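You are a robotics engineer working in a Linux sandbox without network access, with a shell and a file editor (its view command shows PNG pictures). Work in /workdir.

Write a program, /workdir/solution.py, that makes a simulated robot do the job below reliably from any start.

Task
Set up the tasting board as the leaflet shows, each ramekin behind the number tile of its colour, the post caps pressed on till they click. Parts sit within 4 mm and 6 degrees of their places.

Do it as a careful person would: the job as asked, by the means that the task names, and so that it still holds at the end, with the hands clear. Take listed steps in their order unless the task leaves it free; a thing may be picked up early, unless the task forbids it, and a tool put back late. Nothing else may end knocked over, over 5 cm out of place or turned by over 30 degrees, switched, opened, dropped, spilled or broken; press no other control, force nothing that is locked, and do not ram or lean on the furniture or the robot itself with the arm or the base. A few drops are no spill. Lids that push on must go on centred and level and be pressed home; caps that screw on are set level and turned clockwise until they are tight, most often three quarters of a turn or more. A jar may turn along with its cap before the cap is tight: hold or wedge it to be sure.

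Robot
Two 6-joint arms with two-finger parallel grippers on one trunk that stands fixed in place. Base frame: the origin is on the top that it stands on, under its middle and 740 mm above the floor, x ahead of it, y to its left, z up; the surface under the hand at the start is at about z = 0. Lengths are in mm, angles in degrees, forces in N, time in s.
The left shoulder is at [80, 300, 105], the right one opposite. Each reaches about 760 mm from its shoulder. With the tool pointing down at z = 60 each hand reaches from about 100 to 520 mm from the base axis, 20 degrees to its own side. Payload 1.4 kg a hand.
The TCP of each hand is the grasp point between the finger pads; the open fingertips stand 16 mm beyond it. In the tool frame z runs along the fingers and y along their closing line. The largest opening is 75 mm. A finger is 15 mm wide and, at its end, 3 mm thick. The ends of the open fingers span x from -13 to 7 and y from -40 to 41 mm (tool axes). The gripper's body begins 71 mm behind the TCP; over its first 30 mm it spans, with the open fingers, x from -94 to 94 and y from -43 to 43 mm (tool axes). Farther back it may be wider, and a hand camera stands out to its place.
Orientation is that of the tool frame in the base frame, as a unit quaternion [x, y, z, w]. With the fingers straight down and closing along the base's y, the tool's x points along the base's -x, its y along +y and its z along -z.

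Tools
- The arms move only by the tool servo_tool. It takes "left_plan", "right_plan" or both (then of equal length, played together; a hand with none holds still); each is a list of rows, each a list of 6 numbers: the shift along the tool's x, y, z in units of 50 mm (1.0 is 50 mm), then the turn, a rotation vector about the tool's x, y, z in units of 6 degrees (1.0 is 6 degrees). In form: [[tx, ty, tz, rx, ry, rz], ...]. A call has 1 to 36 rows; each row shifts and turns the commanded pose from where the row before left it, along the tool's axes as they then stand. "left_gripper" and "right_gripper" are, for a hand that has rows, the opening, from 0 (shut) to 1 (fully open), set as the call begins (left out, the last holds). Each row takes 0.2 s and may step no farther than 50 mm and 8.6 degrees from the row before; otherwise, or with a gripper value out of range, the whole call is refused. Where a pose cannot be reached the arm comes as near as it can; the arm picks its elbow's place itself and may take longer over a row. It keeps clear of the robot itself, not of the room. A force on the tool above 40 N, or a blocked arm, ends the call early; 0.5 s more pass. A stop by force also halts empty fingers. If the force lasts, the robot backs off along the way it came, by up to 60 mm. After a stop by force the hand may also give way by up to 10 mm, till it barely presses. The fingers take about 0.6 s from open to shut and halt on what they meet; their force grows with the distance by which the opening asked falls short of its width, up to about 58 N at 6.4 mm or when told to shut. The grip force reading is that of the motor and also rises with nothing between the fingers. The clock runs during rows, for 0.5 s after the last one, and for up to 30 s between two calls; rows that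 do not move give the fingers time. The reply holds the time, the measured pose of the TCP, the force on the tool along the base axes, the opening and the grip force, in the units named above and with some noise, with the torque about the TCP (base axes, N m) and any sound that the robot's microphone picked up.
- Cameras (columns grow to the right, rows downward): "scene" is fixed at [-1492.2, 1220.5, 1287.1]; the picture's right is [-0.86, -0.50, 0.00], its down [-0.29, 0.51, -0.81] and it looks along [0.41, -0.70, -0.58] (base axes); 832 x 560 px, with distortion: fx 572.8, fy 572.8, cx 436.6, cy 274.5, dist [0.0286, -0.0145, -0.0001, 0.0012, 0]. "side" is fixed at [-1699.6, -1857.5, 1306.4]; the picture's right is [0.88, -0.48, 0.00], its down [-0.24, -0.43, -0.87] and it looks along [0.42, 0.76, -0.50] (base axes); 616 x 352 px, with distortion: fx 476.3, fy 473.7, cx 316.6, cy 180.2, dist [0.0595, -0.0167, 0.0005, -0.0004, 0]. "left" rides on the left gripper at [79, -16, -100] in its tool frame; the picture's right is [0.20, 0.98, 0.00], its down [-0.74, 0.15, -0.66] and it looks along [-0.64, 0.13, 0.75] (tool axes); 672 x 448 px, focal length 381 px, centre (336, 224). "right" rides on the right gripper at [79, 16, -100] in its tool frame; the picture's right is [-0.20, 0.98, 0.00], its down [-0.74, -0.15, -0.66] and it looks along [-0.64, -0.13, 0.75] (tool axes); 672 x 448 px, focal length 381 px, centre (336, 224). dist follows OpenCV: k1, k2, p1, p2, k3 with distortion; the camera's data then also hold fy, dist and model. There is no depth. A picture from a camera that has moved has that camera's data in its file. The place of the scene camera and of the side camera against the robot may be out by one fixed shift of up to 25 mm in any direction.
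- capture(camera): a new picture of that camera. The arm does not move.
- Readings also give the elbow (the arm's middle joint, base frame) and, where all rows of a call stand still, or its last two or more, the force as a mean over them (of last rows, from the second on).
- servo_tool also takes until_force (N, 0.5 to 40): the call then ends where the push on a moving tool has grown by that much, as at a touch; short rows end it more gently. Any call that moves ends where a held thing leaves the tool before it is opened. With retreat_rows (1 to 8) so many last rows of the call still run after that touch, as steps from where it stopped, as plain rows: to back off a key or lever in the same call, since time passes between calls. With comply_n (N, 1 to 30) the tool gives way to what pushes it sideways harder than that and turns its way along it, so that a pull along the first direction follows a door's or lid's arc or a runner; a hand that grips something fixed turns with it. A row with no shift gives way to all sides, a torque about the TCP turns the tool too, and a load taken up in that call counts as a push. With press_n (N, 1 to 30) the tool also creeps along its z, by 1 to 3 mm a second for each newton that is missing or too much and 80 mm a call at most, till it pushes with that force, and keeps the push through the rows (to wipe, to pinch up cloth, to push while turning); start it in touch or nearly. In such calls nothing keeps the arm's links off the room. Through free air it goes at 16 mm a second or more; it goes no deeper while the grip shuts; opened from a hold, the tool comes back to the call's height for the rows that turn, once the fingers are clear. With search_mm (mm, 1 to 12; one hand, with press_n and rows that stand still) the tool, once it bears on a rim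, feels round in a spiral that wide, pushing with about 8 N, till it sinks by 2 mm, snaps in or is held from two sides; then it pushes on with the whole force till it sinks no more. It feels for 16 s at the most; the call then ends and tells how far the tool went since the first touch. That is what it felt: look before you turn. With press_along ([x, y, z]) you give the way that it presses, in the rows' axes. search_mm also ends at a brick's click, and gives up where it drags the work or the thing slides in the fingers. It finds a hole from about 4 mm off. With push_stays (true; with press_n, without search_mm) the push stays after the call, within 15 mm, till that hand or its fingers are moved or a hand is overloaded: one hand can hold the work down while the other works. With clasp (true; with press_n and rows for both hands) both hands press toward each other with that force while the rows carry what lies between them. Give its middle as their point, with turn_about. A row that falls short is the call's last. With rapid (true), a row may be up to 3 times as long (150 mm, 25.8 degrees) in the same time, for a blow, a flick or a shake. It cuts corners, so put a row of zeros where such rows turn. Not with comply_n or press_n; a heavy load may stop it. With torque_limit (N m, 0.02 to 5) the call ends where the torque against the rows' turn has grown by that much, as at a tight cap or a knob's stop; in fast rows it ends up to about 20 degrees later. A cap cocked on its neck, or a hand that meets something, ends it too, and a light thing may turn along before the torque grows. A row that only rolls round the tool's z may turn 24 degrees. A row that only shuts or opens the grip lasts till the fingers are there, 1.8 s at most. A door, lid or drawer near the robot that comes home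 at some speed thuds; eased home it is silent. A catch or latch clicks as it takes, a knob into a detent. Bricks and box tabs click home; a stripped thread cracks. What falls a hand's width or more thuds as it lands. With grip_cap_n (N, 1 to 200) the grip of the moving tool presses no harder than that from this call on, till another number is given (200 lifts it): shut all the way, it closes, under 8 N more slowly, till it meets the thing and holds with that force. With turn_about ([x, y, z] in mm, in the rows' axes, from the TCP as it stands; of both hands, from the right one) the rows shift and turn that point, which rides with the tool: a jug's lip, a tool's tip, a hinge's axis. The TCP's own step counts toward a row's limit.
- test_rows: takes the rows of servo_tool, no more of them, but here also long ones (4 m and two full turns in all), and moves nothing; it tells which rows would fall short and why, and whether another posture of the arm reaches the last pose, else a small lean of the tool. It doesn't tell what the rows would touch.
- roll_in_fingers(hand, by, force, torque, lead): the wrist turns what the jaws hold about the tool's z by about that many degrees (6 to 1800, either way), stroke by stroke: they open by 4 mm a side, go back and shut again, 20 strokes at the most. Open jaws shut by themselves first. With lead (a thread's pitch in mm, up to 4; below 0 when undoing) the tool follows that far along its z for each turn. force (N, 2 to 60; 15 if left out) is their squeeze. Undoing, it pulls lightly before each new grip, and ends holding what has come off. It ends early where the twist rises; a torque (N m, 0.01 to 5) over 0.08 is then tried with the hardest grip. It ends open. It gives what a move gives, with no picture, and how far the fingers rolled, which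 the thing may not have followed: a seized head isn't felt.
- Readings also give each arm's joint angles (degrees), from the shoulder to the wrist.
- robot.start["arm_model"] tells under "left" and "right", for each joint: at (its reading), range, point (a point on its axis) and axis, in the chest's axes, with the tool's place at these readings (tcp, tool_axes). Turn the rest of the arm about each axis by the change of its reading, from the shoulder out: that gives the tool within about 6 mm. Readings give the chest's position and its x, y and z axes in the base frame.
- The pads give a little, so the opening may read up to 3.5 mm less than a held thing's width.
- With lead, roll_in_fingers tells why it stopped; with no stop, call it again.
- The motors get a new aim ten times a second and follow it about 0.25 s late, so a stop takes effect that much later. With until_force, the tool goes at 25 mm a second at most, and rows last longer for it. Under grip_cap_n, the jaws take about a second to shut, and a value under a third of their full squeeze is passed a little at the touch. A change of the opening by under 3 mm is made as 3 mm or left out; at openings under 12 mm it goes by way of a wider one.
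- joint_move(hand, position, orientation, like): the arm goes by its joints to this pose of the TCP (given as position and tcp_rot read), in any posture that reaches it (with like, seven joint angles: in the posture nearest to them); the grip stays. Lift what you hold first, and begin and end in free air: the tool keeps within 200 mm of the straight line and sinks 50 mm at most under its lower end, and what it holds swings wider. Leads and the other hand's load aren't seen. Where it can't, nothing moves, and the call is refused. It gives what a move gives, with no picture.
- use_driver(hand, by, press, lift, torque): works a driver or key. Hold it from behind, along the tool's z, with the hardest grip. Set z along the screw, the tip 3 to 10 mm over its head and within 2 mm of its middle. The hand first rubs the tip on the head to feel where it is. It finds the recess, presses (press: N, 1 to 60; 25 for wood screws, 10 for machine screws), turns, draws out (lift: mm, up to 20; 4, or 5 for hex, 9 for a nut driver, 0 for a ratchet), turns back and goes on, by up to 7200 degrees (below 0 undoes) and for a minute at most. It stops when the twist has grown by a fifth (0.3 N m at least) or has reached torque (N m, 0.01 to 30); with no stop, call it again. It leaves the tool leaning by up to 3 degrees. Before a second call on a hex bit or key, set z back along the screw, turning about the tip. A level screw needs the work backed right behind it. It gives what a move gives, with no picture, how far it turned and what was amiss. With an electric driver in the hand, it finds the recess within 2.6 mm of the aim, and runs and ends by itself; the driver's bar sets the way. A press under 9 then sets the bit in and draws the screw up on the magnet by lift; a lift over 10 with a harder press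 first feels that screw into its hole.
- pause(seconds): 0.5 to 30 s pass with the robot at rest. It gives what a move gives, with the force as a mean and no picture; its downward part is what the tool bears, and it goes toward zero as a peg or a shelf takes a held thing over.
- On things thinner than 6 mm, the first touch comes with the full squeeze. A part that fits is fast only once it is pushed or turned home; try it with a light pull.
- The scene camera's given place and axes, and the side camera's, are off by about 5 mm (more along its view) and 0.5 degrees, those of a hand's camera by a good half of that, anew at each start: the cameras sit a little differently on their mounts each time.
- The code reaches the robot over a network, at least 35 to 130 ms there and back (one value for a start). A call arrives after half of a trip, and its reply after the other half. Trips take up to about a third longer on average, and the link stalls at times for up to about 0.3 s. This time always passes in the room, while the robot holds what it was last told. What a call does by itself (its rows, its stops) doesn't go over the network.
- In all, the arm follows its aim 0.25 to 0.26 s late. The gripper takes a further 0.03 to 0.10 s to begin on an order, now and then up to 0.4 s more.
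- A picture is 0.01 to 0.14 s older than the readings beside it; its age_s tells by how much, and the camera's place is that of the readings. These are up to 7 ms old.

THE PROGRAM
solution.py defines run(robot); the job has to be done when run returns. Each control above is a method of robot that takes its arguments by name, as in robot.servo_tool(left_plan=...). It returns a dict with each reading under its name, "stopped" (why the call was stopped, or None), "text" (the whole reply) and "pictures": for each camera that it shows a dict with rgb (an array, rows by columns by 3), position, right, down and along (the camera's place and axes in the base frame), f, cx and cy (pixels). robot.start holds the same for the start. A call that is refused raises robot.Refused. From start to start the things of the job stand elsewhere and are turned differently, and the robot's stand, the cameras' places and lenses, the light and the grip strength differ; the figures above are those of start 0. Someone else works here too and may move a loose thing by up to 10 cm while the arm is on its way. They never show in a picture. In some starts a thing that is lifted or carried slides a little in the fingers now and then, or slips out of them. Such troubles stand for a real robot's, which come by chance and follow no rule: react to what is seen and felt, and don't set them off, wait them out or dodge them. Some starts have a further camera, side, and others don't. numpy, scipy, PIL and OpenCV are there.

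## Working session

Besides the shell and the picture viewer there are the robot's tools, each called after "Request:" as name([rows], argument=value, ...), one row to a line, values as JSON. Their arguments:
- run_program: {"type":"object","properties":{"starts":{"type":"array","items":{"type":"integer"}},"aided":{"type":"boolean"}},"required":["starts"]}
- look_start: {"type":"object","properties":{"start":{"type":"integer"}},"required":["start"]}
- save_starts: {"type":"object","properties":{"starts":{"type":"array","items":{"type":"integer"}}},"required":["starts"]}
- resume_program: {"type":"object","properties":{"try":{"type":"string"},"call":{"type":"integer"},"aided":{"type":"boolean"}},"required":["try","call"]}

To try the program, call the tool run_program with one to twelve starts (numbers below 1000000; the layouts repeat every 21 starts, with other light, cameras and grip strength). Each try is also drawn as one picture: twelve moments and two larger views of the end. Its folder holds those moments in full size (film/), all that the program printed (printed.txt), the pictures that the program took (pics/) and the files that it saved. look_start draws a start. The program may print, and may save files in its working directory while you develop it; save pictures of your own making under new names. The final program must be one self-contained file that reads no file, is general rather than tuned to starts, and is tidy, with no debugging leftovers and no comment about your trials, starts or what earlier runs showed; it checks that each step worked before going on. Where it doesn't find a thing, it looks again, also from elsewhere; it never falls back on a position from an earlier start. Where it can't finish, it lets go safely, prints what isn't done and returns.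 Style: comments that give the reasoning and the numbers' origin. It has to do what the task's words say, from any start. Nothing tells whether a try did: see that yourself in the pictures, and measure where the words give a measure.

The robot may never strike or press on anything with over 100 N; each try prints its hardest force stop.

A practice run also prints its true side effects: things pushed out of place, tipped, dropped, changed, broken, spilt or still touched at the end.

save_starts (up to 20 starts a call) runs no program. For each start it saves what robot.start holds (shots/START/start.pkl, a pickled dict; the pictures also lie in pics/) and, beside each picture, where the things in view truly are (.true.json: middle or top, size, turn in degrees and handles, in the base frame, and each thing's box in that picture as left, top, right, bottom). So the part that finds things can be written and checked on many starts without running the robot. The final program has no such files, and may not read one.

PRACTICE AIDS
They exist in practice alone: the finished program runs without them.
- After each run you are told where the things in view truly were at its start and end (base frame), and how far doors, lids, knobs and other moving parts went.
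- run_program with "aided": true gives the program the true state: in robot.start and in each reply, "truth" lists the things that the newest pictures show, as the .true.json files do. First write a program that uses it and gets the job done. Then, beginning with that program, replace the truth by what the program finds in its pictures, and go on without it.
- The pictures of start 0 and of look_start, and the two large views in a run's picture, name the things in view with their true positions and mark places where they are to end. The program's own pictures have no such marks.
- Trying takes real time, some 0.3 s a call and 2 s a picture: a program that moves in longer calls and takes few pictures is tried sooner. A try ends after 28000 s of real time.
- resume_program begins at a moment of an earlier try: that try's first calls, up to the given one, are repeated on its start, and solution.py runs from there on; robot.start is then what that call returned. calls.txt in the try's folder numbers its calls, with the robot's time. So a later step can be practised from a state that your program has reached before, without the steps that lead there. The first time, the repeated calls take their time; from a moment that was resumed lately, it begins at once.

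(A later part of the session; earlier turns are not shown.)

```bash
cd /workdir; cat src/c_shapes.py src/d_sight.py
```

```text
from a_geom import *
from scipy.spatial import ConvexHull


# ---------------------------------------------------------------- shapes

def along(a, b, step):
    """Points from a to b, about step apart, and the vector from each to the next."""
    n = max(1, int(round(np.linalg.norm(b - a) / step)))
    return a + (b - a) * (np.arange(n)[:, None] + 0.5) / n, np.tile((b - a) / n, (n, 1))


def ring(radius, n):
    angle = (np.arange(n) + 0.5) * 2 * np.pi / n
    return radius * np.stack([np.cos(angle), np.sin(angle), 0 * angle], -1)


def oblong(x, y):
    return np.array([[-x, -y, 0], [x, -y, 0], [x, y, 0], [-x, y, 0]]) / 2


class Piece:
    """A convex solid. A smooth one shows only its outline, any other shows its edges."""

    def __init__(self, corners, smooth=False):
        self.corners, self.smooth = np.array(corners, float), smooth
        self.centre = (self.corners.min(0) + self.corners.max(0)) / 2
        self.radius = np.linalg.norm(self.corners - self.centre, axis=1).max()
        self.edges = []  # start, end and the normals of the two faces that meet there
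        if smooth:
            normals = np.vstack([ring(1, 12) @ turn(2, 15 * DEG), [[0, 0, 1], [0, 0, -1]]])
        else:
            hull = ConvexHull(self.corners)
            faces = hull.equations[:, :3]
            normals = np.unique(faces.round(4) + 0.0, axis=0)
            for i, others in enumerate(hull.neighbors):
                for k, j in enumerate(others):
                    if i < j and faces[i] @ faces[j] < 0.97:
                        self.edges.append((*self.corners[np.delete(hull.simplices[i], k)], faces[i], faces[j]))
        self.planes = np.column_stack([normals, -(self.corners @ normals.T).max(0)])

    def skin(self, step):
        """Points all over the surface, about step apart."""
        low, high = self.corners.min(0), self.corners.max(0)
        axes = [np.linspace(a, b, int(np.ceil((b - a) / step)) + 1) for a, b in zip(low, high)]
        points = np.stack(np.meshgrid(*axes), -1).reshape(-1, 3)
        points = points[np.abs((points @ self.planes[:, :3].T + self.planes[:, 3]).max(1)) < 0.6 * step]
        for _ in range(4):
            gap = points @ self.planes[:, :3].T + self.planes[:, 3]
            points = points - self.planes[gap.argmax(1), :3] * gap.max(1)[:, None]
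        points = np.vstack([along(a, b, step)[0] for a, b, _, _ in self.edges] + [points])
        points = points[np.unique(np.round(points / (0.7 * step)), axis=0, return_index=True)[1]]
        return points if self.smooth else np.vstack([self.corners, points])


def box(x, y, z):
    """A block between the given bounds; a single number stands for a centred length."""
    x, y, z = [(-s / 2, s / 2) if np.isscalar(s) else s for s in (x, y, z)]
    return Piece([[a, b, c] for a in x for b in y for c in z])


def lathe(profile, squash=1.0):
    """The solid that a profile of (radius, height) sweeps about z, flattened along y by squash."""
    return Piece(np.vstack([ring(r, 48) * [1, squash, 1] + [0, 0, z] for r, z in profile]), smooth=True)


def rim(loop, at, wall=0):
    """The edges of a level loop. With wall 1 or -1 they only count where the wall below them,
    facing out or in, is seen as well."""
    loop, up = loop + at, np.array([0, 0, 1.0])
    return [(a, b, up, wall * unit(np.cross(b - a, up)) if wall else up)
            for a, b in zip(loop, np.roll(loop, -1, 0))]


class Solids:
    """Placed shapes, for asking what they hide and how near things come to them."""

    def __init__(self, placed):
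        self.items = []
        for owner, shape, T in placed:
            back = inv(T)
            self.items += [(owner, i, apply(T, p.centre), p.radius, p.planes @ back) for i, p in enumerate(shape.pieces)]
        self.centres = np.array([item[2] for item in self.items]).reshape(-1, 3)
        self.radii = np.array([item[3] for item in self.items])

    def hide(self, eye, points, grow, skip=None):
        """Which points lie behind a solid that is grown by that many mm."""
        hidden = np.zeros(len(points), bool)
        if not len(points):
            return hidden
        rays = points - eye
        to = self.centres - eye
        share = (to @ rays.T / (rays * rays).sum(1)).clip(0, 1)
        near = ((to * to).sum(1)[:, None] - 2 * share * (to @ rays.T) + share ** 2 * (rays * rays).sum(1)
                < (self.radii[:, None] + abs(grow) + 1) ** 2)
        if skip is not None:
            near &= ~skip
        for k in np.flatnonzero(near.any(1)):
            planes, which = self.items[k][4], near[k] & ~hidden
            start, rate = planes[:, :3] @ eye + planes[:, 3] - grow, rays[which] @ planes[:, :3].T
            cut = -start / np.where(np.abs(rate) < 1e-9, 1e-9, rate)
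            enter = np.where(rate <= -1e-9, cut, 0).max(1).clip(0, None)
            hidden[which] = enter < np.where(rate > -1e-9, cut, 1).min(1).clip(None, 1)
        return hidden

    def gaps(self, points, radii, reach=30.0):
        """For each set of balls (B x N x 3), the least distance to any solid, up to reach."""
        least = np.full(len(points), reach)
        low, high = points.min(1) - np.max(radii) - reach, points.max(1) + np.max(radii) + reach
        radii = np.broadcast_to(radii, points.shape[:2])
        for _, _, centre, radius, planes in self.items:
            sets = np.flatnonzero((((centre - centre.clip(low, high)) ** 2).sum(1) < radius ** 2) & (least > -3))
            if len(sets):
                gap = (planes[:, :3] @ points[sets].reshape(-1, 3).T + planes[:, 3:]).max(0).reshape(len(sets), -1)
                least[sets] = np.minimum(least[sets], (gap - radii[sets]).min(1))
        return least


class Shape:
    """Convex pieces, and rims (of holes, say) that lie on the first of them."""

    def __init__(self, pieces, rims=()):
        self.pieces = pieces
        self.corners = np.vstack([p.corners for p in pieces])
        self.centre = (self.corners.min(0) + self.corners.max(0)) / 2
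        self.radius = np.linalg.norm(self.corners - self.centre, axis=1).max()
        lines = [([e], i, True) for i, p in enumerate(pieces) for e in p.edges] + [(r, 0, False) for r in rims]
        rows = [np.zeros((0, 15))]
        for number, (edges, piece, border) in enumerate(lines):
            for a, b, one, other in edges:
                points, steps = along(a, b, 1.0)
                rows.append(np.hstack([points, steps, np.tile([*one, *other, number, piece, border], (len(points), 1))]))
        self.marks, self.lines = np.vstack(rows), len(lines)
        self.solid, self.glimpses = Solids([(None, self, np.eye(4))]), {}

    def outline(self, eye, f, px):
        """What an eye at that place sees of the shape, about px pixels apart: points, directions
        and the line that each belongs to."""
        m = self.marks
        ray = unit(eye - m[:, :3])
        one, other = (ray * m[:, 6:9]).sum(1), (ray * m[:, 9:12]).sum(1)
        crease, border = np.minimum(one, other) > 0.1, (one * other < 0) & (m[:, 14] > 0)
        rows = [m[crease | border][:, [0, 1, 2, 3, 4, 5, 12, 13]]]
        for i, piece in enumerate(self.pieces):
            if piece.smooth:
                ahead = unit(piece.centre - eye)
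                side = unit(np.cross(ahead, [0.01, 0.02, 1]))
                seen = (piece.corners - eye) @ np.array([side, np.cross(ahead, side), ahead]).T
                hull = cv2.convexHull((1000 * seen[:, :2] / seen[:, 2:]).astype(np.float32), returnPoints=False)[:, 0]
                loop = piece.corners[np.append(hull, hull[0])]
                run = np.append(0, np.linalg.norm(np.diff(loop, axis=0), axis=1).cumsum())
                stops = np.linspace(0, run[-1], int(run[-1] / 0.7) + 2)
                loop = np.column_stack([np.interp(stops, run, c) for c in loop.T])
                steps = np.diff(loop, axis=0)
                quarter = np.round(np.arctan2(steps @ side, steps @ np.cross(ahead, side)) / (np.pi / 2)) % 4
                rows.append(np.column_stack([loop[:-1] + steps / 2, steps, self.lines + 4 * i + quarter,
                                             np.full(len(steps), i)]))
        m = np.vstack(rows)
        ray = m[:, :3] - eye
        length = np.linalg.norm(np.cross(m[:, 3:6], ray), axis=1) / (ray * ray).sum(1) * f
        m = m[np.diff(np.floor(length.cumsum() / px), prepend=0) > 0]
        m = m[~self.solid.hide(eye, m[:, :3], 0.2, m[:, 7] == np.arange(len(self.pieces))[:, None])]
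        return m[:, :3], unit(m[:, 3:6]), m[:, 6].astype(int)

    def glimpse(self, eyes, count):
        """That many outline points and directions for each eye, cached by the way it looks."""
        keys, which = np.unique(np.round(unit(eyes - self.centre) * 4) @ [1, 9, 81], return_inverse=True)
        for k, key in enumerate(keys):
            if (key, count) not in self.glimpses:
                eye = self.centre + 400 * unit(eyes[which == k] - self.centre).mean(0)
                points, directions, lines = self.outline(eye, 380, 2)
                run = np.cumsum(np.bincount(lines)[lines] ** -0.5)  # short lines tell the most
                chosen = np.searchsorted(run, (np.arange(count) + 0.5) / count * run[-1])
                self.glimpses[key, count] = np.hstack([points, directions])[chosen].astype(np.float32)
        return np.array([self.glimpses[key, count] for key in keys])[which]


# All sizes are in mm and were measured by fitting edges in calibrated pictures. Each thing's origin
# lies in the middle of its foot; x is its length (to the robot's right on the board), z is up.
BOARD_TOP = 24
COLUMNS = (-114, -38, 38, 114)  # of recesses, slots and spoon holes
POST_X, RAIL_Y, RECESS_Y, SLOT_Y = 156, 52, -6, -56
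BOWL = [(12 * np.cos(a), 114 + 17 * np.sin(a)) for a in np.linspace(-1.5, 1.5, 21)]
SHEET = turn(0, 62 * DEG)  # the leaflet is an A3 sheet that leans back, with a dark panel low on the right
SHAPES = {
    "board": Shape([box(348, 140, (0, BOARD_TOP))],
                   [rim(ring(27.75, 48), (x, RECESS_Y, BOARD_TOP), -1) for x in COLUMNS]
                   + [rim(oblong(41, 7), (x, SLOT_Y, BOARD_TOP)) for x in COLUMNS]
                   + [rim(ring(4.6, 24), (x, RAIL_Y, BOARD_TOP)) for x in COLUMNS]
                   + [rim(oblong(14.6, 14.6), (x, RAIL_Y, BOARD_TOP)) for x in (-POST_X, POST_X)]),
    "rail": Shape([box(344, 24, (0.2, 11.8))],
                  [rim(ring(4.9, 24), (x, 0, 11.8)) for x in COLUMNS]
                  + [rim(ring(5.5, 24), (x, 0, 11.8)) for x in (-POST_X, POST_X)]),
    "post": Shape([box(19.7, 19.7, (14, 62.9)), box(13.8, 13.8, (0, 14.5)), lathe([(5, 62), (5, 84.6), (3.9, 85.8)])]),
    "cap": Shape([lathe([(10, 0), (10.3, 0.7), (10.3, 13), (9, 15.4), (5.5, 17.1), (0.1, 17.8)])]),
    "ramekin": Shape([lathe([(26.2, 32.4), (27, 33.2), (26, 34.1)]), lathe([(24.7, 0), (26.35, 1.5), (26.35, 32.8)])],
                     [rim(ring(24.9, 48), (0, 0, 34.2))]),
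    "spoon": Shape([lathe([(4, 0), (4, 100)]), lathe(BOWL, 0.23)]),
    "tile": Shape([box(39.4, 5.5, (0, 35.9))]),
    "post stand": Shape([box(115.7, 35.8, (0, 19.8))]),
    "spoon stand": Shape([box(224.3, 40, (0, 32))]),
    "tile stand": Shape([box(270.5, 29.8, (0, 13.6))]),
    "leaflet": Shape([Piece(box(420, (0, 297), (-0.6, 0)).corners @ SHEET.T)],
                     [[(SHEET @ a, SHEET @ b, SHEET[:, 2], SHEET[:, 2])] for a, b, _, _ in rim(oblong(171, 66.5), (101, 45.5, 0))]),
}
# Where the parts sit in their stands.
SEATS = {"post": [flat(x, 0, 6) for x in (-36, 36)],
         "spoon": [flat(x, 0, 5, np.pi / 2) for x in (-90, -30, 30, 90)],
         "tile": [flat(x, 0, 5) for x in (-108, -36, 36, 108)]}
# A stand is searched for with what it holds; of the spoons, which lean and spin, only the feet.
HELD = {"post": SHAPES["post"].pieces, "tile": SHAPES["tile"].pieces, "spoon": [lathe([(4, 0), (4, 75)])]}
FULL = {kind + " stand": Shape(SHAPES[kind + " stand"].pieces
                               + [Piece(apply(T, p.corners), p.smooth) for T in seats for p in HELD[kind]])
        for kind, seats in SEATS.items()}


def finger(side):
    """One finger in the tool frame with its pad at y = 0: a thin tip and a wedge behind it."""
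    tip, knee, root = ([(x, side * y, z) for x in (5.8, 0.92 * z - 20.2) for y in (0.47 - 0.048 * z, outer)]
                       for z, outer in ((15.6, 2.8), (-11.3, 7.55), (-52, 24.7)))
    return Shape([Piece(tip + knee), Piece(knee + root)])


FINGERS = {side: finger(side) for side in (-1, 1)}
SLIDES = {side: Shape([box((-76, 6), (3 * side, 25 * side), (-62, -52)),
                       box((-80, 6), (-35 * side, 25 * side), (-72, -62))]) for side in (-1, 1)}
PALM = Shape([box((-94, 7), 90, (-80, -70)), box((-94, 24), 90, (-101, -80)), box((-76, -12), 64, (-170, -101))])
CAMERA = Shape([box(28, 28, (-26, 3))])  # in the camera's own frame
from c_shapes import *


# ---------------------------------------------------------------- seeing

class View:
    """A hand camera's picture, reduced to its sharp edges, sorted by their direction."""

    BINS = 12

    def __init__(self, picture, hand):
        self.hand, self.rgb = hand, np.asarray(picture["rgb"])
        self.f, self.middle = picture["f"], np.array([picture["cx"], picture["cy"]])
        axes = np.column_stack([picture[k] for k in ("right", "down", "along")])
        self.told = pose(picture["position"], Rotation.from_matrix(axes).as_matrix())
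        image = np.log(self.rgb.astype(np.float32) + 30)  # contrast then counts alike in light and shade
        fine, angle = self.slope(image, 0.8)
        broad = self.slope(image, 2.5)[0]
        y, x = np.mgrid[:fine.shape[0], :fine.shape[1]].astype(np.float32)
        dx, dy = np.cos(angle), np.sin(angle)
        before, after = (cv2.remap(fine, x + s * dx, y + s * dy, cv2.INTER_LINEAR) for s in (-1, 1))
        # Wood grain and shadows are soft, so their slope hardly grows at the finer scale. The
        # picture's median slope stands for its noise.
        edge = (fine >= before) & (fine > after) & (fine > max(0.012, 2.5 * np.median(fine))) & (fine > 1.45 * broad)
        edge[:2] = edge[-2:] = edge[:, :2] = edge[:, -2:] = False
        shift = 0.5 * (before - after)[edge] / (before + after - 2 * fine)[edge]
        self.points = np.column_stack([x[edge] + shift * dx[edge], y[edge] + shift * dy[edge]])
        self.angles, self.pixels = angle[edge], np.argwhere(edge)
        self.cache = {}

    @staticmethod
    def slope(image, blur):
        """Strength and direction of the steepest change of colour."""
        image = cv2.GaussianBlur(image, (0, 0), blur)
        gx, gy = (cv2.Sobel(image, cv2.CV_32F, *d, scale=1 / 8) for d in ((1, 0), (0, 1)))
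        xx, yy, xy = (cv2.transform(g, np.full((1, 3), 1 / 3)) for g in (gx * gx, gy * gy, gx * gy))
        return np.sqrt((xx + yy + np.hypot(xx - yy, 2 * xy)) / 2), np.arctan2(2 * xy, xx - yy) / 2

    def maps(self):
        """For each direction and pixel: the distance to the nearest such edge, and which it is."""
        if "maps" not in self.cache:
            gaps, nearest = [], []
            for b in range(self.BINS):
                chosen = np.flatnonzero(np.abs(np.sin(self.angles - b * np.pi / self.BINS)) < 0.28)
                blank = np.ones(self.rgb.shape[:2], np.uint8)
                blank[tuple(self.pixels[chosen].T)] = 0
                gap, label = cv2.distanceTransformWithLabels(blank, cv2.DIST_L2, 3, labelType=cv2.DIST_LABEL_PIXEL)
                gaps.append(np.minimum(gap * 4, 255).astype(np.uint8))
                nearest.append(np.append(0, chosen).astype(np.uint16)[label])
            self.cache["maps"] = np.array(gaps), np.array(nearest)
        return self.cache["maps"]

    def covered(self, placed):
        """Which pixels the placed shapes (in the camera's frame) cover."""
        mask = np.zeros(self.rgb.shape[:2], np.uint8)
        for _, shape, T in placed:
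            for piece in shape.pieces:
                X = apply(T, piece.corners)
                if (X[:, 2] > 10).all():
                    cv2.fillConvexPoly(mask, cv2.convexHull(self.project(X).round().astype(np.int32)), 1)
        return mask > 0

    def evidence(self, shape, seeds, shifts, reach):
        """How much better than by chance the shape's outline meets edges within reach pixels, for
        each pose (in the camera's frame) and each shift of it. What is hidden counts as nothing."""
        if reach not in self.cache:
            near = (1 - self.maps()[0][:, ::2, ::2] / np.float32(4 * reach)).clip(0, None)
            gain = np.array([n - 0.8 * cv2.blur(n, (31, 31)) - 0.15 for n in near])
            gain[:, cv2.dilate(self.covered(self.hands).astype(np.uint8), np.ones((9, 9)))[::2, ::2] > 0] = 0
            gain[:, [0, -1]] = gain[:, :, [0, -1]] = 0
            self.cache[reach] = (100 * gain).astype(np.int8)
        gain, score = self.cache[reach], np.zeros((len(seeds), len(shifts)))
        centres = seeds[:, :3, :3] @ shape.centre + seeds[:, :3, 3]
        seen = (centres[:, 2] > 70) & self.inside(self.project(centres), -150 * (shape.radius + 80) / centres[:, 2])
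        for batch in np.array_split(np.flatnonzero(seen), 1 + seen.sum() * len(shifts) // 5000):
            if len(batch):
                T = seeds[batch].astype(np.float32)
                marks = shape.glimpse(inv(T)[:, :3, 3], 48 if len(shifts) > 1 else 120)
                X = T[:, :3, :3] @ marks[..., :3].transpose(0, 2, 1) + T[:, :3, 3:]
                D = T[:, :3, :3] @ marks[..., 3:].transpose(0, 2, 1)
                run = D[:, :2] * X[:, 2:] - X[:, :2] * D[:, 2:]
                bins = np.round(np.arctan2(run[:, 0], -run[:, 1]) / np.pi * self.BINS).astype(np.int32) % self.BINS
                x, y, z = (X[:, None, k] + shifts[:, k, None].astype(np.float32) for k in range(3))
                scale = np.float32(self.f / 2) / z.clip(20, None)
                u, v = ((c * scale + np.float32(m / 2 + 0.5)).clip(0, n - 1).astype(np.int32)
                        for c, m, n in zip((x, y), self.middle, gain.shape[:0:-1]))
                score[batch] = gain.ravel()[(bins[:, None] * gain.shape[1] + v) * gain.shape[2] + u].mean(2)
        worth = 300 / np.maximum(centres[:, 2], 300)  # far views tell less
        return score * worth[:, None] / 100, worth * self.inside(self.project(centres)) * seen

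    def project(self, points):
        return points[..., :2] / np.maximum(points[..., 2:], 1) * self.f + self.middle

    def inside(self, uv, margin=3):
        h, w = self.rgb.shape[:2]
        return (uv[..., 0] > margin) & (uv[..., 0] < w - margin) & (uv[..., 1] > margin) & (uv[..., 1] < h - margin)

    def cells(self, uv, bins):
        h, w = self.rgb.shape[:2]
        return (bins * h + (uv[..., 1] + 0.5).astype(int).clip(0, h - 1)) * w + (uv[..., 0] + 0.5).astype(int).clip(0, w - 1)

    def place(self, T, points, directions):
        """Pixels, normals and direction bins of a shape's marks, with T its pose in the camera."""
        X = apply(T, points)
        uv = self.project(X)
        normal = unit(self.project(X + 0.1 * directions @ T[:3, :3].T) - uv) @ np.array([[0, 1], [-1, 0]])
        return uv, normal, np.round(np.arctan2(normal[:, 1], normal[:, 0]) / np.pi * self.BINS).astype(int) % self.BINS

    def motion(self, T, points):
        """How those pixels move with a small motion of the shape in its own frame (N x 2 x 6)."""
        X = apply(T, points)
        rows = (T[None, :2, :3] - (X[:, :2] / X[:, 2:])[:, :, None] * T[2, :3]) * (self.f / X[:, 2])[:, None, None]
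        return np.concatenate([rows, np.cross(points[:, None], rows)], 2)


class Match:
    """Fits one shape to a view's edges. T is its expected pose in the camera, spread the
    covariance of that pose in its own frame, others what may hide it (in the camera's frame)."""

    def __init__(self, view, shape, T, spread, others):
        self.view, self.shape, self.expected, self.others = view, shape, T, others
        self.spread = spread + np.diag([1e-4] * 3 + [1e-9] * 3)
        self.trust = np.linalg.inv(self.spread)
        self.sample(T)
        self.T, self.share, self.found, self.sought = T, 0.0, 0, self.votes.sum()

    def sample(self, T):
        eye = inv(T)[:3, 3]
        px = np.clip(self.view.f * self.shape.radius / np.linalg.norm(eye - self.shape.centre) / 18, 1.5, 4)
        points, directions, lines = self.shape.outline(eye, self.view.f, px)
        X = apply(T, points)
        keep = (X[:, 2] > 20) & self.view.inside(self.view.project(X))
        keep[keep] = ~self.others.hide(np.zeros(3), X[keep], 0.9)
        self.points, self.directions, self.lines = points[keep], directions[keep], lines[keep]
        self.count = len(self.points)
        self.votes = np.minimum(1, 20 / np.bincount(self.lines)[self.lines])  # long lines fit too easily

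    def offset(self, T):
        step = inv(self.expected) @ T
        return np.append(step[:3, 3], rotvec(step[:3, :3]))

    def guesses(self, rng):
        """Likely poses to start from: random ones are weeded and bred at ever finer scales."""
        few = slice(None, None, max(1, self.count // 150))
        points = self.points[few]
        uv, normal, bins = self.view.place(self.expected, points, self.directions[few])
        root = np.linalg.cholesky(self.spread)
        moves = self.view.motion(self.expected, points) @ root
        blur = np.sqrt((np.einsum("ni,nij->nj", normal, moves) ** 2).sum(1).mean())
        if blur < 0.7:
            return [self.expected], 2.5
        gaps, size = self.view.maps()[0].ravel(), 1.0
        tries = np.vstack([np.zeros(6), 1.2 * rng.standard_normal((int(np.clip(250 * blur, 500, 4000)), 6))])
        while True:
            reach = max(2.0, 0.8 * blur * size)
            gap = gaps[self.view.cells(uv + (tries @ moves.reshape(-1, 6).T).reshape(len(tries), -1, 2), bins)]
            score = (1 - gap / (4 * reach)).clip(0, None) @ self.votes[few] / self.votes[few].sum() - 0.003 * (tries ** 2).sum(1)
            best = tries[np.argsort(-score)[:max(25, len(tries) // 25)]]
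            if blur * size < 1.5:
                break
            size *= 0.55
            tries = np.vstack([best, np.repeat(best, 24, 0) + 0.7 * size * rng.standard_normal((24 * len(best), 6))])
        chosen = []
        for x in best:
            if len(chosen) < 3 and all(np.sqrt(((moves @ (x - y)) ** 2).sum(1).mean()) > 2 for y in chosen):
                chosen.append(x)
        return [self.expected @ twist(root @ x) for x in chosen], 3.0 + 0.15 * blur

    def settle(self, T, reach):
        """Gauss-Newton steps towards the nearest edges, with a shrinking reach in pixels."""
        for step in range(7):
            if step in (0, 3):
                self.sample(T)
            if self.count < 8:
                return None
            uv, normal, bins = self.view.place(T, self.points, self.directions)
            to = self.view.points[self.view.maps()[1].ravel()[self.view.cells(uv, bins)]] - uv
            miss = (to * normal).sum(1)
            scale = max(1.3, reach * 0.75 ** step)
            weight = (1 - (miss / scale) ** 2).clip(0, None) ** 2 * (np.linalg.norm(to, axis=1) < scale + 1.5)
            hit = (np.abs(miss) < 1) & (weight > 0)
            # Each mark is good to 0.4 px, but a whole line may be drawn 0.25 px off.
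            weight /= 0.4 ** 2 + 0.25 ** 2 * np.bincount(self.lines, weight)[self.lines]
            J = np.einsum("ni,nij->nj", normal, self.view.motion(T, self.points))
            A, b, x = J.T @ (J * weight[:, None]), J.T @ (weight * miss), self.offset(T)
            if step < 6:
                T = T @ twist(np.linalg.solve(A + self.trust, b - self.trust @ x))
        return dict(T=T, information=A, pull=b, found=self.votes @ hit, sought=self.votes.sum(),
                    share=self.votes @ hit / self.votes.sum(), surprise=x @ self.trust @ x,
                    marks=(uv, hit, miss, self.lines, self.points))

    def run(self, rng):
        if self.count >= 8:
            starts, reach = self.guesses(rng)
            fits = [fit for fit in (self.settle(T, reach) for T in starts) if fit]
            if fits:
                self.__dict__.update(max(fits, key=lambda fit: fit["share"] - 0.004 * fit["surprise"]))
        return self
```

```bash
cd /workdir; cat src/e_world.py; cat solution.py; cat dev/off.py dev/logw.py
```

```text
from d_sight import *
from b_arm import Arm
from copy import copy


# ---------------------------------------------------------------- knowing where everything is

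def doubt(shift, tilt, spin, lift=None):
    """Covariance of a pose from standard deviations: sideways and upward in mm, turns in degrees."""
    return np.diag(np.square([shift, shift, shift if lift is None else lift, tilt * DEG, tilt * DEG, spin * DEG]))


class Thing:
    """Something with a pose T relative to its parent (None for the table), refined by the filter."""

    def __init__(self, kind, T, parent=None, shape=None):
        self.kind, self.T, self.parent, self.shape = kind, T, parent, shape or SHAPES.get(kind)
        self.slots, self.colour = None, None


class Hand:
    """The true pose of a tool: its joint readings plus errors that the filter learns. Each joint
    has an offset, a sag per N m of load, some backlash, and a remainder that changes as it moves;
    and the arm's foot, its parent, may sit a little shifted and tilted."""

    kind = "hand"
    SIGMAS = np.array([[0.6, 1.2, 1.5, 3.0, 1.6, 2.2], [0.08] * 6, [0.1] * 6, [0.08] * 6]) * DEG

    def __init__(self, world, arm):
        self.world, self.arm, self.name, self.chain = world, arm, arm.hand, arm.chain
        self.q, self.play, self.width = arm.q.copy(), np.zeros(6), arm.width
        self.slots = world.grow(np.diag(self.SIGMAS.ravel() ** 2))
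        world.errors[self.slots[12:18]] = -0.1 * DEG  # a link lags behind its motor
        foot = adjoint(pose(self.chain.base))
        self.parent = world.add(Thing("foot", np.eye(4)), foot @ doubt(12, 0.9, 0.1, 7) @ foot.T)

    def factors(self, q):
        load = self.chain.weight(q) - [0, 5, 5, 0, 0, 0]  # the usual load is part of the offset
        return np.array([np.ones(6), load, self.play, np.ones(6)])

    def error(self):
        return (self.world.errors[self.slots].reshape(4, 6) * self.factors(self.q)).sum(0)

    def true(self):
        return self.q + self.error()

    def fk(self, q):
        return self.parent.T @ self.chain.fk(q)

    def ik(self, T):
        return self.chain.ik(inv(self.parent.T) @ T)


class Eye:
    """A camera where it was for one picture: its hand as it then stood, and its mount."""

    kind = "eye"
    T = property(lambda self: self.camera.T)

    def __init__(self, hand, remainder):
        self.camera, self.slots, self.parent = hand.camera, hand.camera.slots, copy(hand)
        self.parent.slots = np.append(hand.slots[:18], remainder)


class World:
    """One Kalman filter over both arms' errors, both cameras' mounts and the poses of all things."""

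    def __init__(self, arms, start):
        self.P, self.errors, self.things, self.hands = np.zeros((0, 0)), np.zeros(0), [], {}
        self.rng = np.random.default_rng(1)
        self.spare = []
        self.remainders = [self.grow(np.zeros((6, 6))) for _ in range(24)]  # of the latest views
        for name, arm in arms.items():
            hand = self.hands[name] = Hand(self, arm)
            hand.mount = inv(arm.chain.fk(arm.q)) @ View(start["pictures"][name], name).told
            hand.camera = self.add(Thing("camera", hand.mount.copy(), hand), doubt(2.0, 0.25, 0.25, 3.2))
            # Whatever the errors are, the fingertips lie within some millimetres of their reading.
            self.measure(None, hand, arm.chain.fk(arm.q), np.diag([4.0 ** -2] * 3 + [0] * 3))

    def grow(self, spread):
        n, k = len(self.P), len(spread)
        self.P = np.block([[self.P, np.zeros((n, k))], [np.zeros((k, n)), spread]])
        self.errors = np.append(self.errors, np.zeros(k))
        return np.arange(n, n + k)

    def add(self, thing, spread):
        thing.slots = self.spare.pop() if self.spare else self.grow(spread)
        self.reset(thing, spread)
        self.things.append(thing)
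        return thing

    def remove(self, thing):
        self.things.remove(thing)
        self.spare.append(thing.slots)

    def reset(self, thing, spread):
        self.P[thing.slots], self.P[:, thing.slots] = 0, 0
        self.loosen(thing, spread)

    def loosen(self, thing, spread):
        self.P[np.ix_(thing.slots, thing.slots)] += spread

    def save(self):
        return self.P.copy(), self.errors.copy(), [(t, t.T) for t in self.things]

    def restore(self, saved):
        self.P, self.errors = saved[0].copy(), saved[1].copy()
        for thing, T in saved[2]:
            thing.T = T

    def all(self, kind):
        return [t for t in self.things if t.kind == kind]

    def where(self, thing):
        if thing is None:
            return np.eye(4)
        return thing.fk(thing.true()) if thing.kind == "hand" else self.where(thing.parent) @ thing.T

    def sensitivity(self, thing):
        """How the thing moves about the base's origin with each of the filter's unknowns."""
        if thing is None:
            return np.zeros((6, len(self.P)))
        S = self.sensitivity(thing.parent)
        if thing.kind == "hand":
            screws = adjoint(thing.parent.T) @ thing.chain.screws(thing.true())
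            S[:, thing.slots] = np.tile(screws, 4) * thing.factors(thing.q).ravel()
        else:
            S[:, thing.slots] = adjoint(self.where(thing))
        return S

    def between(self, frame, thing):
        """The thing's pose in that frame, and how it moves, in its own axes, with the unknowns."""
        T = self.where(thing)
        return inv(self.where(frame)) @ T, adjoint(inv(T)) @ (self.sensitivity(thing) - self.sensitivity(frame))

    def attach(self, thing, parent):
        """From now on the thing moves with that parent; where it is, and how surely, stays."""
        thing.T, H = self.between(parent, thing)
        thing.parent = parent
        self.P[thing.slots] = H @ self.P
        self.P[:, thing.slots] = self.P @ H.T

    def measure(self, frame, thing, T, information, pull=np.zeros(6)):
        """Takes in that the thing was found at T in that frame."""
        total = np.zeros(len(self.P))
        for _ in range(3):
            expected, H = self.between(frame, thing)
            step = inv(expected) @ T
            gain = self.P @ H.T @ np.linalg.inv(information @ H @ self.P @ H.T + np.eye(6))
            change = gain @ (information @ (np.append(step[:3, 3], rotvec(step[:3, :3])) + H @ total) + pull) - total
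            self.errors += change
            for other in self.things:
                other.T = other.T @ twist(change[other.slots])
            total += change
            if np.abs(change).max() < 0.3:
                break
        self.P -= gain @ information @ (H @ self.P)
        self.P = (self.P + self.P.T) / 2

    def moved(self, hand, q, play=None):
        """New joint readings: backlash follows the motion, and the remainder is partly forgotten."""
        step = q - hand.q
        hand.play = (hand.play + step / (0.15 * DEG)).clip(-1, 1) if play is None else play
        keep = np.exp(-np.abs(step) / (8 * DEG) - np.abs(step).max() / (30 * DEG) - 0.02)
        slots = hand.slots[18:]
        self.errors[slots] *= keep
        self.P[slots] *= keep[:, None]
        self.P[:, slots] *= keep
        self.P[slots, slots] += (1 - keep ** 2) * Hand.SIGMAS[3] ** 2
        hand.q = q.copy()

    def placed(self, without=()):
        return [(t, t.shape, self.where(t)) for t in self.things if t.shape and t not in without]

    def body(self, hand, q=None, width=None):
        """The shapes of a hand and its arm, at true joint angles q."""
        q = hand.true() if q is None else q
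        T, half = hand.fk(q), (hand.width if width is None else width) / 2
        return ([(hand, shapes[side], T @ pose([0, side * half, 0])) for shapes in (FINGERS, SLIDES) for side in (-1, 1)]
                + [(hand, PALM, T), (hand.camera, CAMERA, T @ hand.camera.T)])

    def register(self, view):
        """Gives a new view a place of its own in the filter, so that it can be used later on."""
        hand = self.hands[view.hand]
        self.moved(hand, hand.chain.ik(view.told @ inv(hand.mount)))
        own, now = self.remainders.pop(0), hand.slots[18:]
        self.remainders.append(own)
        self.errors[own], self.P[own] = self.errors[now], self.P[now]
        self.P[:, own] = self.P[:, now]
        view.eye = Eye(hand, own)
        back = inv(self.where(view.eye))
        view.hands = [(owner, shape, back @ T) for h in self.hands.values() for owner, shape, T in self.body(h)
                      if owner is not hand.camera]
        return view

    def see_fingers(self, view):
        """The fingers show where the camera really sits on its hand."""
        hand = self.hands[view.hand]
        both = Shape([Piece(p.corners + [0, side * hand.width / 2, 0]) for side in (-1, 1) for p in FINGERS[side].pieces])
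        T, H = self.between(hand.camera, hand)
        others = Solids([item for item in view.hands if item[1] in SLIDES.values()])
        match = Match(view, both, T, H @ self.P @ H.T + doubt(0.3, 0.1, 0.1), others).run(self.rng)
        if match.share > 0.5:
            self.measure(hand.camera, hand, match.T, match.information / 2, match.pull / 2)
        return match

    def expect(self, view, thing, spread=0):
        """Readies a search for the thing in the view, where and as widely as the filter expects it."""
        T, H = self.between(view.eye, thing)
        back = inv(self.where(view.eye))
        others = Solids([(owner, shape, back @ U) for owner, shape, U in self.placed([thing])] + view.hands)
        return Match(view, thing.shape, T, H @ self.P @ H.T + spread, others)

    def accept(self, thing, match):
        self.measure(match.view.eye, thing, match.T, match.information, match.pull)

    def confirm(self, thing, views, most=5):
        """Fits the thing in the views that show most of it. Returns the marks found and sought."""
        counts = [self.expect(view, thing).count for view in views]
        found = sought = 0
        for k in np.argsort(counts)[::-1][:most]:
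            match = self.expect(views[k], thing).run(self.rng)
            if match.count >= 20:
                found, sought = found + match.found, sought + match.sought
                if match.share > 0.5 and match.surprise < 25:
                    self.accept(thing, match)
        return found, sought

    def sweep(self, shape, views, low, high, yaws, rest=np.eye(4), count=4):
        """The likeliest poses of a shape that rests anywhere between the corners low and high,
        turned anyhow within yaws: a coarse grid first, then ever finer tries round the best."""
        step, backs = 8, [inv(self.where(view.eye)) for view in views]
        taken = Solids(self.placed())
        arm = np.linalg.norm(apply(rest, shape.corners)[:, :2], axis=1).max()
        spin = np.arange(*yaws, min(0.4, 1.4 * step / arm)) if yaws[1] > yaws[0] else np.array(yaws[:1])
        seeds = np.stack(np.meshgrid(*[np.arange(a, b + 7 * step, 8 * step) for a, b in zip(low, high)], spin), -1).reshape(-1, 3)
        shifts = np.stack(np.meshgrid(*[np.arange(-3.5, 4) * step] * 2, [0]), -1).reshape(-1, 3)
        for reach in (12, 7, 4):
            T = pose(seeds * [1, 1, 0], turn(2, seeds[:, 2])) @ rest
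            score, worth = 0, 1
            for view, back in zip(views, backs):
                more = view.evidence(shape, back @ T, shifts @ back[:3, :3].T, reach)
                score, worth = score + more[0], worth + more[1]
            score = score / np.sqrt(worth)[:, None]
            best = np.argsort(-score.ravel())[:3000]
            tries, score = seeds[best // len(shifts)] + shifts[best % len(shifts)], score.ravel()[best]
            middles = pose(tries * [1, 1, 0], turn(2, tries[:, 2])) @ rest @ np.append(shape.centre, 1)
            peaks, free = [], taken.gaps(middles[:, None, :3], 0) > 0
            while free.any() and len(peaks) < (count if reach == 4 else 8 * reach):
                peaks.append(free.argmax())
                free &= np.linalg.norm((tries - tries[peaks[-1]]) * [1, 1, arm], axis=1) > (30 if reach == 4 else reach)
            jitter = self.rng.standard_normal((40, 3)) * [1, 1, (len(spin) > 1) / arm] * reach / 3
            seeds, shifts = (tries[peaks, None] + jitter).reshape(-1, 3), np.zeros((1, 3))
        return [(flat(x, y, 0, yaw) @ rest, s) for (x, y, yaw), s in zip(tries[peaks], score[peaks])]

    def choose(self, thing, places, spread, views):
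        """Tries the thing at each of the places and leaves it at the one that the views bear out
        best. Returns the marks found and sought there."""
        before, results = self.save(), []
        for T in places:
            self.restore(before)
            thing.T = T
            self.reset(thing, spread)
            found, sought = self.confirm(thing, views)
            results.append((found - 0.5 * sought, found, sought, self.save()))
        best = max(results, key=lambda result: result[0])
        self.restore(best[3])
        self.last = [(r[1], r[2]) for r in results]
        return best[1:3]
import sys; sys.path[:0]=['/workdir/dev','/workdir/src']
from b_arm import *
from logw import Log
def run(robot):
    robot=Log(robot)
    A={h:Arm(robot,h) for h in HANDS}
    def go(a,T,cart=False,**k):
        q=a.chain.ik(T)
        if cart:
            T0=a.chain.fk(a.q);n=4
            path=[a.chain.ik(pose(T0[:3,3]+(T[:3,3]-T0[:3,3])*(i+1)/n,T0[:3,:3]@Rotation.from_rotvec(rotvec(T0[:3,:3].T@T[:3,:3])*(i+1)/n).as_matrix())) for i in range(n)]
        else: path=np.linspace(a.q,q,int(np.abs(q-a.q).max()/DEG/5)+2)[1:]
        q0=a.q.copy()
        r=a.follow(path,**k)
        robot.note('mv',dict(h=a.hand,q0=q0,prev=path[-2] if len(path)>1 else q0,want=q,q=a.q.copy(),aim=a.aim.copy()))

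    for h in HANDS:
        a=A[h];T=a.chain.fk(a.q)
        d=unit((T[:3,3]-a.chain.base)*[1,1,0]);y=np.arctan2(d[1],d[0])
        T1=pose([*T[:2,3],165],turn(2,y)@turn(1,-8*DEG)@turn(2,-y)@T[:3,:3]);go(a,T1,True)
        go(a,pose(a.chain.base+[240,0,195],pointing(0,15*DEG)))
        a.grip(3)
    for h,s in (('left',1),('right',-1)):
        a=A[h]
        for p,y,pi in (((300,200,200),-35,22),((300,120,190),-5,15),((230,130,170),-75,5),((200,260,170),-15,6),((250,380,180),30,12),((290,310,200),0,22)):
            go(a,pose([p[0],s*p[1],p[2]],pointing(s*y*DEG,pi*DEG)))
            robot.capture(camera=h)
from shapefit import *
from e_world import *
from truth import truth
import time,pickle
from types import SimpleNamespace as R
def world(st):
    r=R();r.start=st;A={h:Arm(r,h) for h in HANDS};return World(A,st)
def replay(s):
    """yields (world, view) while replaying a log"""
    log=load(s if isinstance(s,str) else f'/workdir/data/s{s}');st=log[0][2];W=world(st)
    for h in HANDS: yield W,W.register(View(st['pictures'][h],h))
    for n,k,r in log:
        if n=='servo_tool':
            for h,H in W.hands.items(): H.arm.read(r);H.width=H.arm.width;W.moved(H,H.arm.q)
        if n=='capture': yield W,W.register(View(r['pictures'][k['camera']],k['camera']))
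def tr(s,name): return [t for t in truth(s) if t['name']==name]
import pickle,numpy as np
class Log:
    def __init__(s,robot):
        s.r=robot;s.start=robot.start;s.Refused=robot.Refused;s.f=open('log.pkl','wb');s.n=0;pickle.dump(('start',{},robot.start),s.f)
    def __getattr__(s,n):
        def call(**k):
            r=getattr(s.r,n)(**k);s.n+=1;pickle.dump((n,k,r),s.f);s.f.flush();return r
        return call
    def note(s,k,v): pickle.dump(('note',k,v),s.f);s.f.flush()
def load(d):
    f=open(d+'/log.pkl','rb');o=[]
    while 1:
        try:o.append(pickle.load(f))
        except EOFError:return o
```

```bash
cd /workdir; ls runs | tail -20; cat dev/t20.py dev/t17.py dev/t9.py dev/par.sh dev/shapefit.py dev/data.py dev/v1.py dev/truth.py; ls shots | head -30; ls start0 start0/pics
```

```text
007_start1
007_start10
007_start2
007_start3
007_start4
007_start5
007_start6
007_start7
007_start8
007_start9
008_start11
008_start12
008_start13
008_start14
008_start15
008_start16
008_start17
008_start18
008_start19
008_start20
from t9 import *
from t17 import things
for s in map(int,sys.argv[1:]):
    W,V,b=calib(s);th=things(s);out=str(s)
    for kind,n,yaws in(('leaflet',1,(-135,-45)),('rail',1,(0,180)),('tile stand',1,(0,180)),('post stand',1,(0,180)),('spoon stand',1,(0,180)),('ramekin',4,(0,0)),('cap',2,(0,0))):
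        t=time.time();sh=FULL.get(kind,SHAPES[kind])
        C=W.sweep(sh,V,(80,-550),(750,580),np.radians(yaws),count=n+2);t1=time.time()-t;res=[]
        for T,sc in C:
            x=W.add(Thing(kind,T,shape=sh),doubt(4,.1,2 if n==1 else .01,.3));sv=W.save();f,g=W.confirm(x,V);U=x.T;W.restore(sv);W.remove(x)
            d=min([np.linalg.norm(U[:2,3]-A[:2,3]) for k,A in th if k==kind]+[999]);res.append((f-.5*g,f/max(g,1),g,d,sc,U))
        if kind=='leaflet': U=inv(b.T)@max(res,key=lambda r:r[0])[5];out+=' lf(%d,%d,%d)'%(*U[:2,3],heading(U)/DEG)
        res.sort(key=lambda r:-r[0]);good=res[:n];rest=[r for r in res[n:] if all(np.linalg.norm(r[5][:2,3]-g[5][:2,3])>8 for g in good)]
        out+=' | %s %.2f(%s) %.2f'%(kind[:2],min(r[1] for r in good),'' if kind in('cap','leaflet') else '%d'%max(r[3] for r in good),max([r[1] for r in rest]+[0]))
        for r in sorted(res,key=lambda r:-r[0])[:n]: W.add(Thing(kind,r[5],shape=sh),doubt(1,.1,.3,.3))
    print(out)
from off import *
# collect calibrated views with the things' first guesses
def things(s):
    out=[]
    for name,kind,z in(('tasting board','board',0),('spoon rail','rail',0),('tasting ramekin','ramekin',0),('post cap','cap',0),('number tile','tile',5),('rail post','post',6),('tasting spoon','spoon',5)):
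        L=tr(s,name)
        out+=[(kind,flat(t['centre'][0]+1.4,t['centre'][1],z,t['yaw']*DEG)) for t in L]
        if z and len(L)==(2 if kind=='post' else 4):
            c=np.array([t['centre'][:2] for t in L]);d=np.linalg.svd(c-c.mean(0))[2][0]
            out.append((kind+' stand',flat(*(c.mean(0)+[1.4,0]),0,np.arctan2(d[1],d[0]))))
    return out
if __name__=='__main__':
  D=[]
  for s in list(range(21))+['/workdir/runs/005_start0']:
    if isinstance(s,str):
        W0,_,b0=pickle.load(open('/workdir/data/cal0.pkl','rb'));V=[]
        for i,(W,v) in enumerate(replay(s)):
            if i==0: b=W.add(Thing('board',b0.T),doubt(3,.05,.5,.1))
            if i<10: W.see_fingers(v)
            if i>15:
                m=W.expect(v,b).run(W.rng)
                if m.count>60 and m.share>.65: W.accept(b,m)
                V.append(v)
        s=0
    else: W,V,b=pickle.load(open(f'/workdir/data/cal{s}.pkl','rb'))
    for v in V: v.cache={};v.C=W.where(v.eye);del v.eye;v.hands=[(0,sh,T) for o,sh,T in v.hands]
    D.append((s,V,things(s)))
  pickle.dump(D,open('/workdir/data/views.pkl','wb'))
from off import *
def calib(s):
    V=[]
    for i,(W,v) in enumerate(replay(s)):
        if i<2 or i in(4,10): W.see_fingers(v)
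        V.append(v)
    c=[T for h in HANDS for T,_ in W.sweep(SHAPES['board'],[v for v in V if v.hand==h],(200,-300),(650,300),(-135*DEG,-45*DEG),count=2)]
    b=W.add(Thing('board',np.eye(4)),doubt(25,.05,4,.1));r=W.choose(b,c,doubt(25,.05,4,.1),V)
    return W,V,b
def calib2(s):
    W,V,b=calib(s)
    T=b.T
    W2=None;V=[]
    for i,(W2,v) in enumerate(replay(s)):
        if i<2 or i in(4,10): W2.see_fingers(v)
        V.append(v)
    b=W2.add(Thing('board',T),doubt(25,.05,4,.1));W2.last=W.last;W2.sur=[]
    for k in np.argsort([-W2.expect(v,b).count for v in V]):
        m=W2.expect(V[k],b).run(W2.rng)
        if m.count>40:
            W2.sur.append((m.share,m.surprise))
            if m.share>.5 and m.surprise<40: W2.accept(b,m)
    return W2,V,b
if __name__=='__main__':
  for s in map(int,sys.argv[1:]):
    t=time.time();W,V,b=calib2(s);B=tr(s,'tasting board')[0]
    print(s,(b.T[:2,3]-B['centre'][:2]).round(1),'%.1f'%(heading(b.T)/DEG-B['yaw']),np.sqrt(np.diag(W.P)[b.slots][:2]).round(1),'|',' '.join('%.2f/%d'%a for a in W.sur),'%.0fs'%(time.time()-t))
    for v in V: v.cache={}
    pickle.dump((W,V,b),open(f'/workdir/data/cal{s}.pkl','wb'))
#!/bin/bash
export OMP_NUM_THREADS=1
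(python3 $1 0 2 4 6 8 10 12 14 16 18 20 > /tmp/a.txt 2>&1 & python3 $1 1 3 5 7 9 11 13 15 17 19 > /tmp/b.txt 2>&1; wait); cat /tmp/a.txt /tmp/b.txt
from data import *
from scipy.spatial import cKDTree
def fit(make,p,groups,free,reaches=(6,4,3,2,1.5,1.3,1.3),prior=3.0,verbose=True):
    """groups: dict(spread,X,obs=[(view,A,B,key,others)]); pose in camera = A@X@B; make(p)->{key:Shape}"""
    p=dict(p);p0=dict(p)
    for reach in reaches:
        S=make(p);D=[make({**p,k:p[k]+.15}) for k in free];n=len(free)
        H=np.eye(n)/prior**2;g=np.array([p0[k]-p[k] for k in free])/prior**2;back=[];hits=cnt=0;res=[]
        for G in groups:
            A_=np.zeros((n+6,n+6));b_=np.zeros(n+6)
            for v,A,B,key,others in G['obs']:
                T=A@G['X']@B
                m=Match(v,S[key],T,np.eye(6),others(S,G) if callable(others) else others)
                if m.count<8: continue
                uv,nrm,bins=v.place(T,m.points,m.directions)
                to=v.points[v.maps()[1].ravel()[v.cells(uv,bins)]]-uv;miss=(to*nrm).sum(1)
                w=(1-(miss/reach)**2).clip(0)**2*(np.linalg.norm(to,axis=1)<reach+1.5)
                hits+=((w>0)&(abs(miss)<1)).sum();cnt+=len(w);res+=list(miss[w>0])
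                w/=.4**2+.25**2*np.bincount(m.lines,w)[m.lines]
                J=np.zeros((len(uv),n+6));J[:,n:]=np.einsum('ni,nij->nj',nrm,v.motion(T,m.points))@adjoint(inv(B))
                for k,d in enumerate(D):
                    pts,dr,_=d[key].outline(inv(T)[:3,3],v.f,.8)
                    dr=dr*np.sign(dr@[.31,.57,.76])[:,None];d0=m.directions*np.sign(m.directions@[.31,.57,.76])[:,None]
                    j=cKDTree(np.hstack([pts,3*dr])).query(np.hstack([m.points,3*d0]))[1]
                    q=pts[j]+dr[j]*((m.points-pts[j])*dr[j]).sum(1)[:,None]
                    J[:,k]=(((v.project(apply(T,q))-uv)*nrm).sum(1)/.15)*(np.linalg.norm(q-m.points,axis=1)<.6)
                A_+=J.T@(J*w[:,None]);b_+=J.T@(w*miss)
            tr=np.linalg.inv(G['spread']);x=np.append(G['X'][:3,3],rotvec(G['X'][:3,:3]))
            A_[n:,n:]+=tr;b_[n:]-=tr@x
            K=np.linalg.inv(A_[n:,n:]);H+=A_[:n,:n]-A_[:n,n:]@K@A_[n:,:n];g=g+b_[:n]-A_[:n,n:]@K@b_[n:]
            back.append((K,b_[n:],A_[n:,:n]))
        dp=np.linalg.solve(H,g) if n else np.zeros(0)
        for k,d in zip(free,dp): p[k]+=d
        for G,(K,b,C) in zip(groups,back): G['X']=G['X']@twist(K@(b-C@dp))
        if verbose: print(reach,'share %.2f rms %.2f'%(hits/cnt,np.std(res)))
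    if n: print(' '.join('%s=%.2f(%.2f)'%(k,p[k],s) for k,s in zip(free,np.sqrt(np.diag(np.linalg.inv(H))))))
    return p
def draw(im,v,shape,T,others,k=1):
    m=Match(v,shape,T,np.eye(6),others)
    if not m.count: return
    uv,nrm,bins=v.place(T,m.points,m.directions)
    to=v.points[v.maps()[1].ravel()[v.cells(uv,bins)]]-uv;hit=(abs((to*nrm).sum(1))<1)&(np.linalg.norm(to,axis=1)<2.8)
    for u,h in zip((uv+.5)*k-.5,hit): cv2.circle(im,tuple(int(a) for a in np.round(u*8)),int(8*max(.6,k*.3)),(0,255,0) if h else (0,0,255),-1,cv2.LINE_AA,3)
def bright(v,k=1,g=.6): return up((np.clip(v.rgb/255.,0,1)**g*255).astype(np.uint8),k)
import sys;sys.path.insert(0,'/workdir/src')
from d_sight import *
from logw import load
def pics(d):
    log=load(d if isinstance(d,str) else f'/workdir/data/s{d}');st=log[0][2];last=st
    out=[(h,st['pictures'][h],st) for h in HANDS]
    for n,k,r in log:
        if n in('servo_tool','pause'): last=r
        if n=='capture': out.append((k['camera'],r['pictures'][k['camera']],last))
    return st,out
def up(rgb,k=2): return cv2.resize(rgb[:,:,::-1],None,fx=k,fy=k,interpolation=cv2.INTER_CUBIC)
def dots(im,uv,c,k=2):
    for u in np.round((uv+.5)*k-.5).astype(int):
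        if 0<=u[1]<im.shape[0] and 0<=u[0]<im.shape[1]: im[u[1]:u[1]+max(1,k//2),u[0]:u[0]+max(1,k//2)]=c
def grid(ims,cols,name='a',flip=True):
    ims=[i[::-1,::-1] if flip else i for i in ims]
    while len(ims)%cols: ims.append(np.zeros_like(ims[0]))
    cv2.imwrite(f'/workdir/view/{name}.png',np.vstack([np.hstack(ims[i:i+cols]) for i in range(0,len(ims),cols)]))
from data import *
import sys
s=sys.argv[1]; s=int(s) if s.isdigit() else s
st,P=pics(s)
idx=[int(a) for a in sys.argv[4:]] or range(len(P))
k=float(sys.argv[3])
ims=[cv2.resize(P[i][1]['rgb'][:,:,::-1],None,fx=k,fy=k,interpolation=cv2.INTER_AREA if k<1 else cv2.INTER_CUBIC) for i in idx]
grid(ims,int(sys.argv[2]))
print(len(P))
import json,glob,pickle
def truth(s):
    out=[]
    for f in sorted(glob.glob(f'/workdir/shots/{s}/pics/*.true.json')):
        for t in json.load(open(f))['things']:
            if not any(o['name']==t['name'] and o['centre']==t['centre'] for o in out): out.append(t)
    return out
if __name__=='__main__':
    for s in range(21):
        st=pickle.load(open(f'/workdir/shots/{s}/start.pkl','rb'))
        print('==',s,[k for k in ('scene','side','left','right') if k in st['pictures']], st['left_position'],st['right_position'], st['pictures']['scene']['position'], st['pictures']['scene']['rgb'].shape, st['pictures']['left']['rgb'].shape, st['pictures']['left']['f'])
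        T=truth(s)
        for n in sorted(set(t['name'] for t in T)):
            L=[t for t in T if t['name']==n]
            print('  ',n,L[0]['size'],L[0]['foot_top_z'],' '.join('(%d,%d,%d|%d)'%(*t['centre'],t['yaw']) for t in L))
0
1
10
11
12
13
14
15
16
17
18
19
2
20
3
4
5
6
7
8
9
start0:
pics

start0/pics:
000_left.json
000_left.png
000_right.json
000_right.png
000_scene.json
000_scene.png
000_side.json
000_side.png
```

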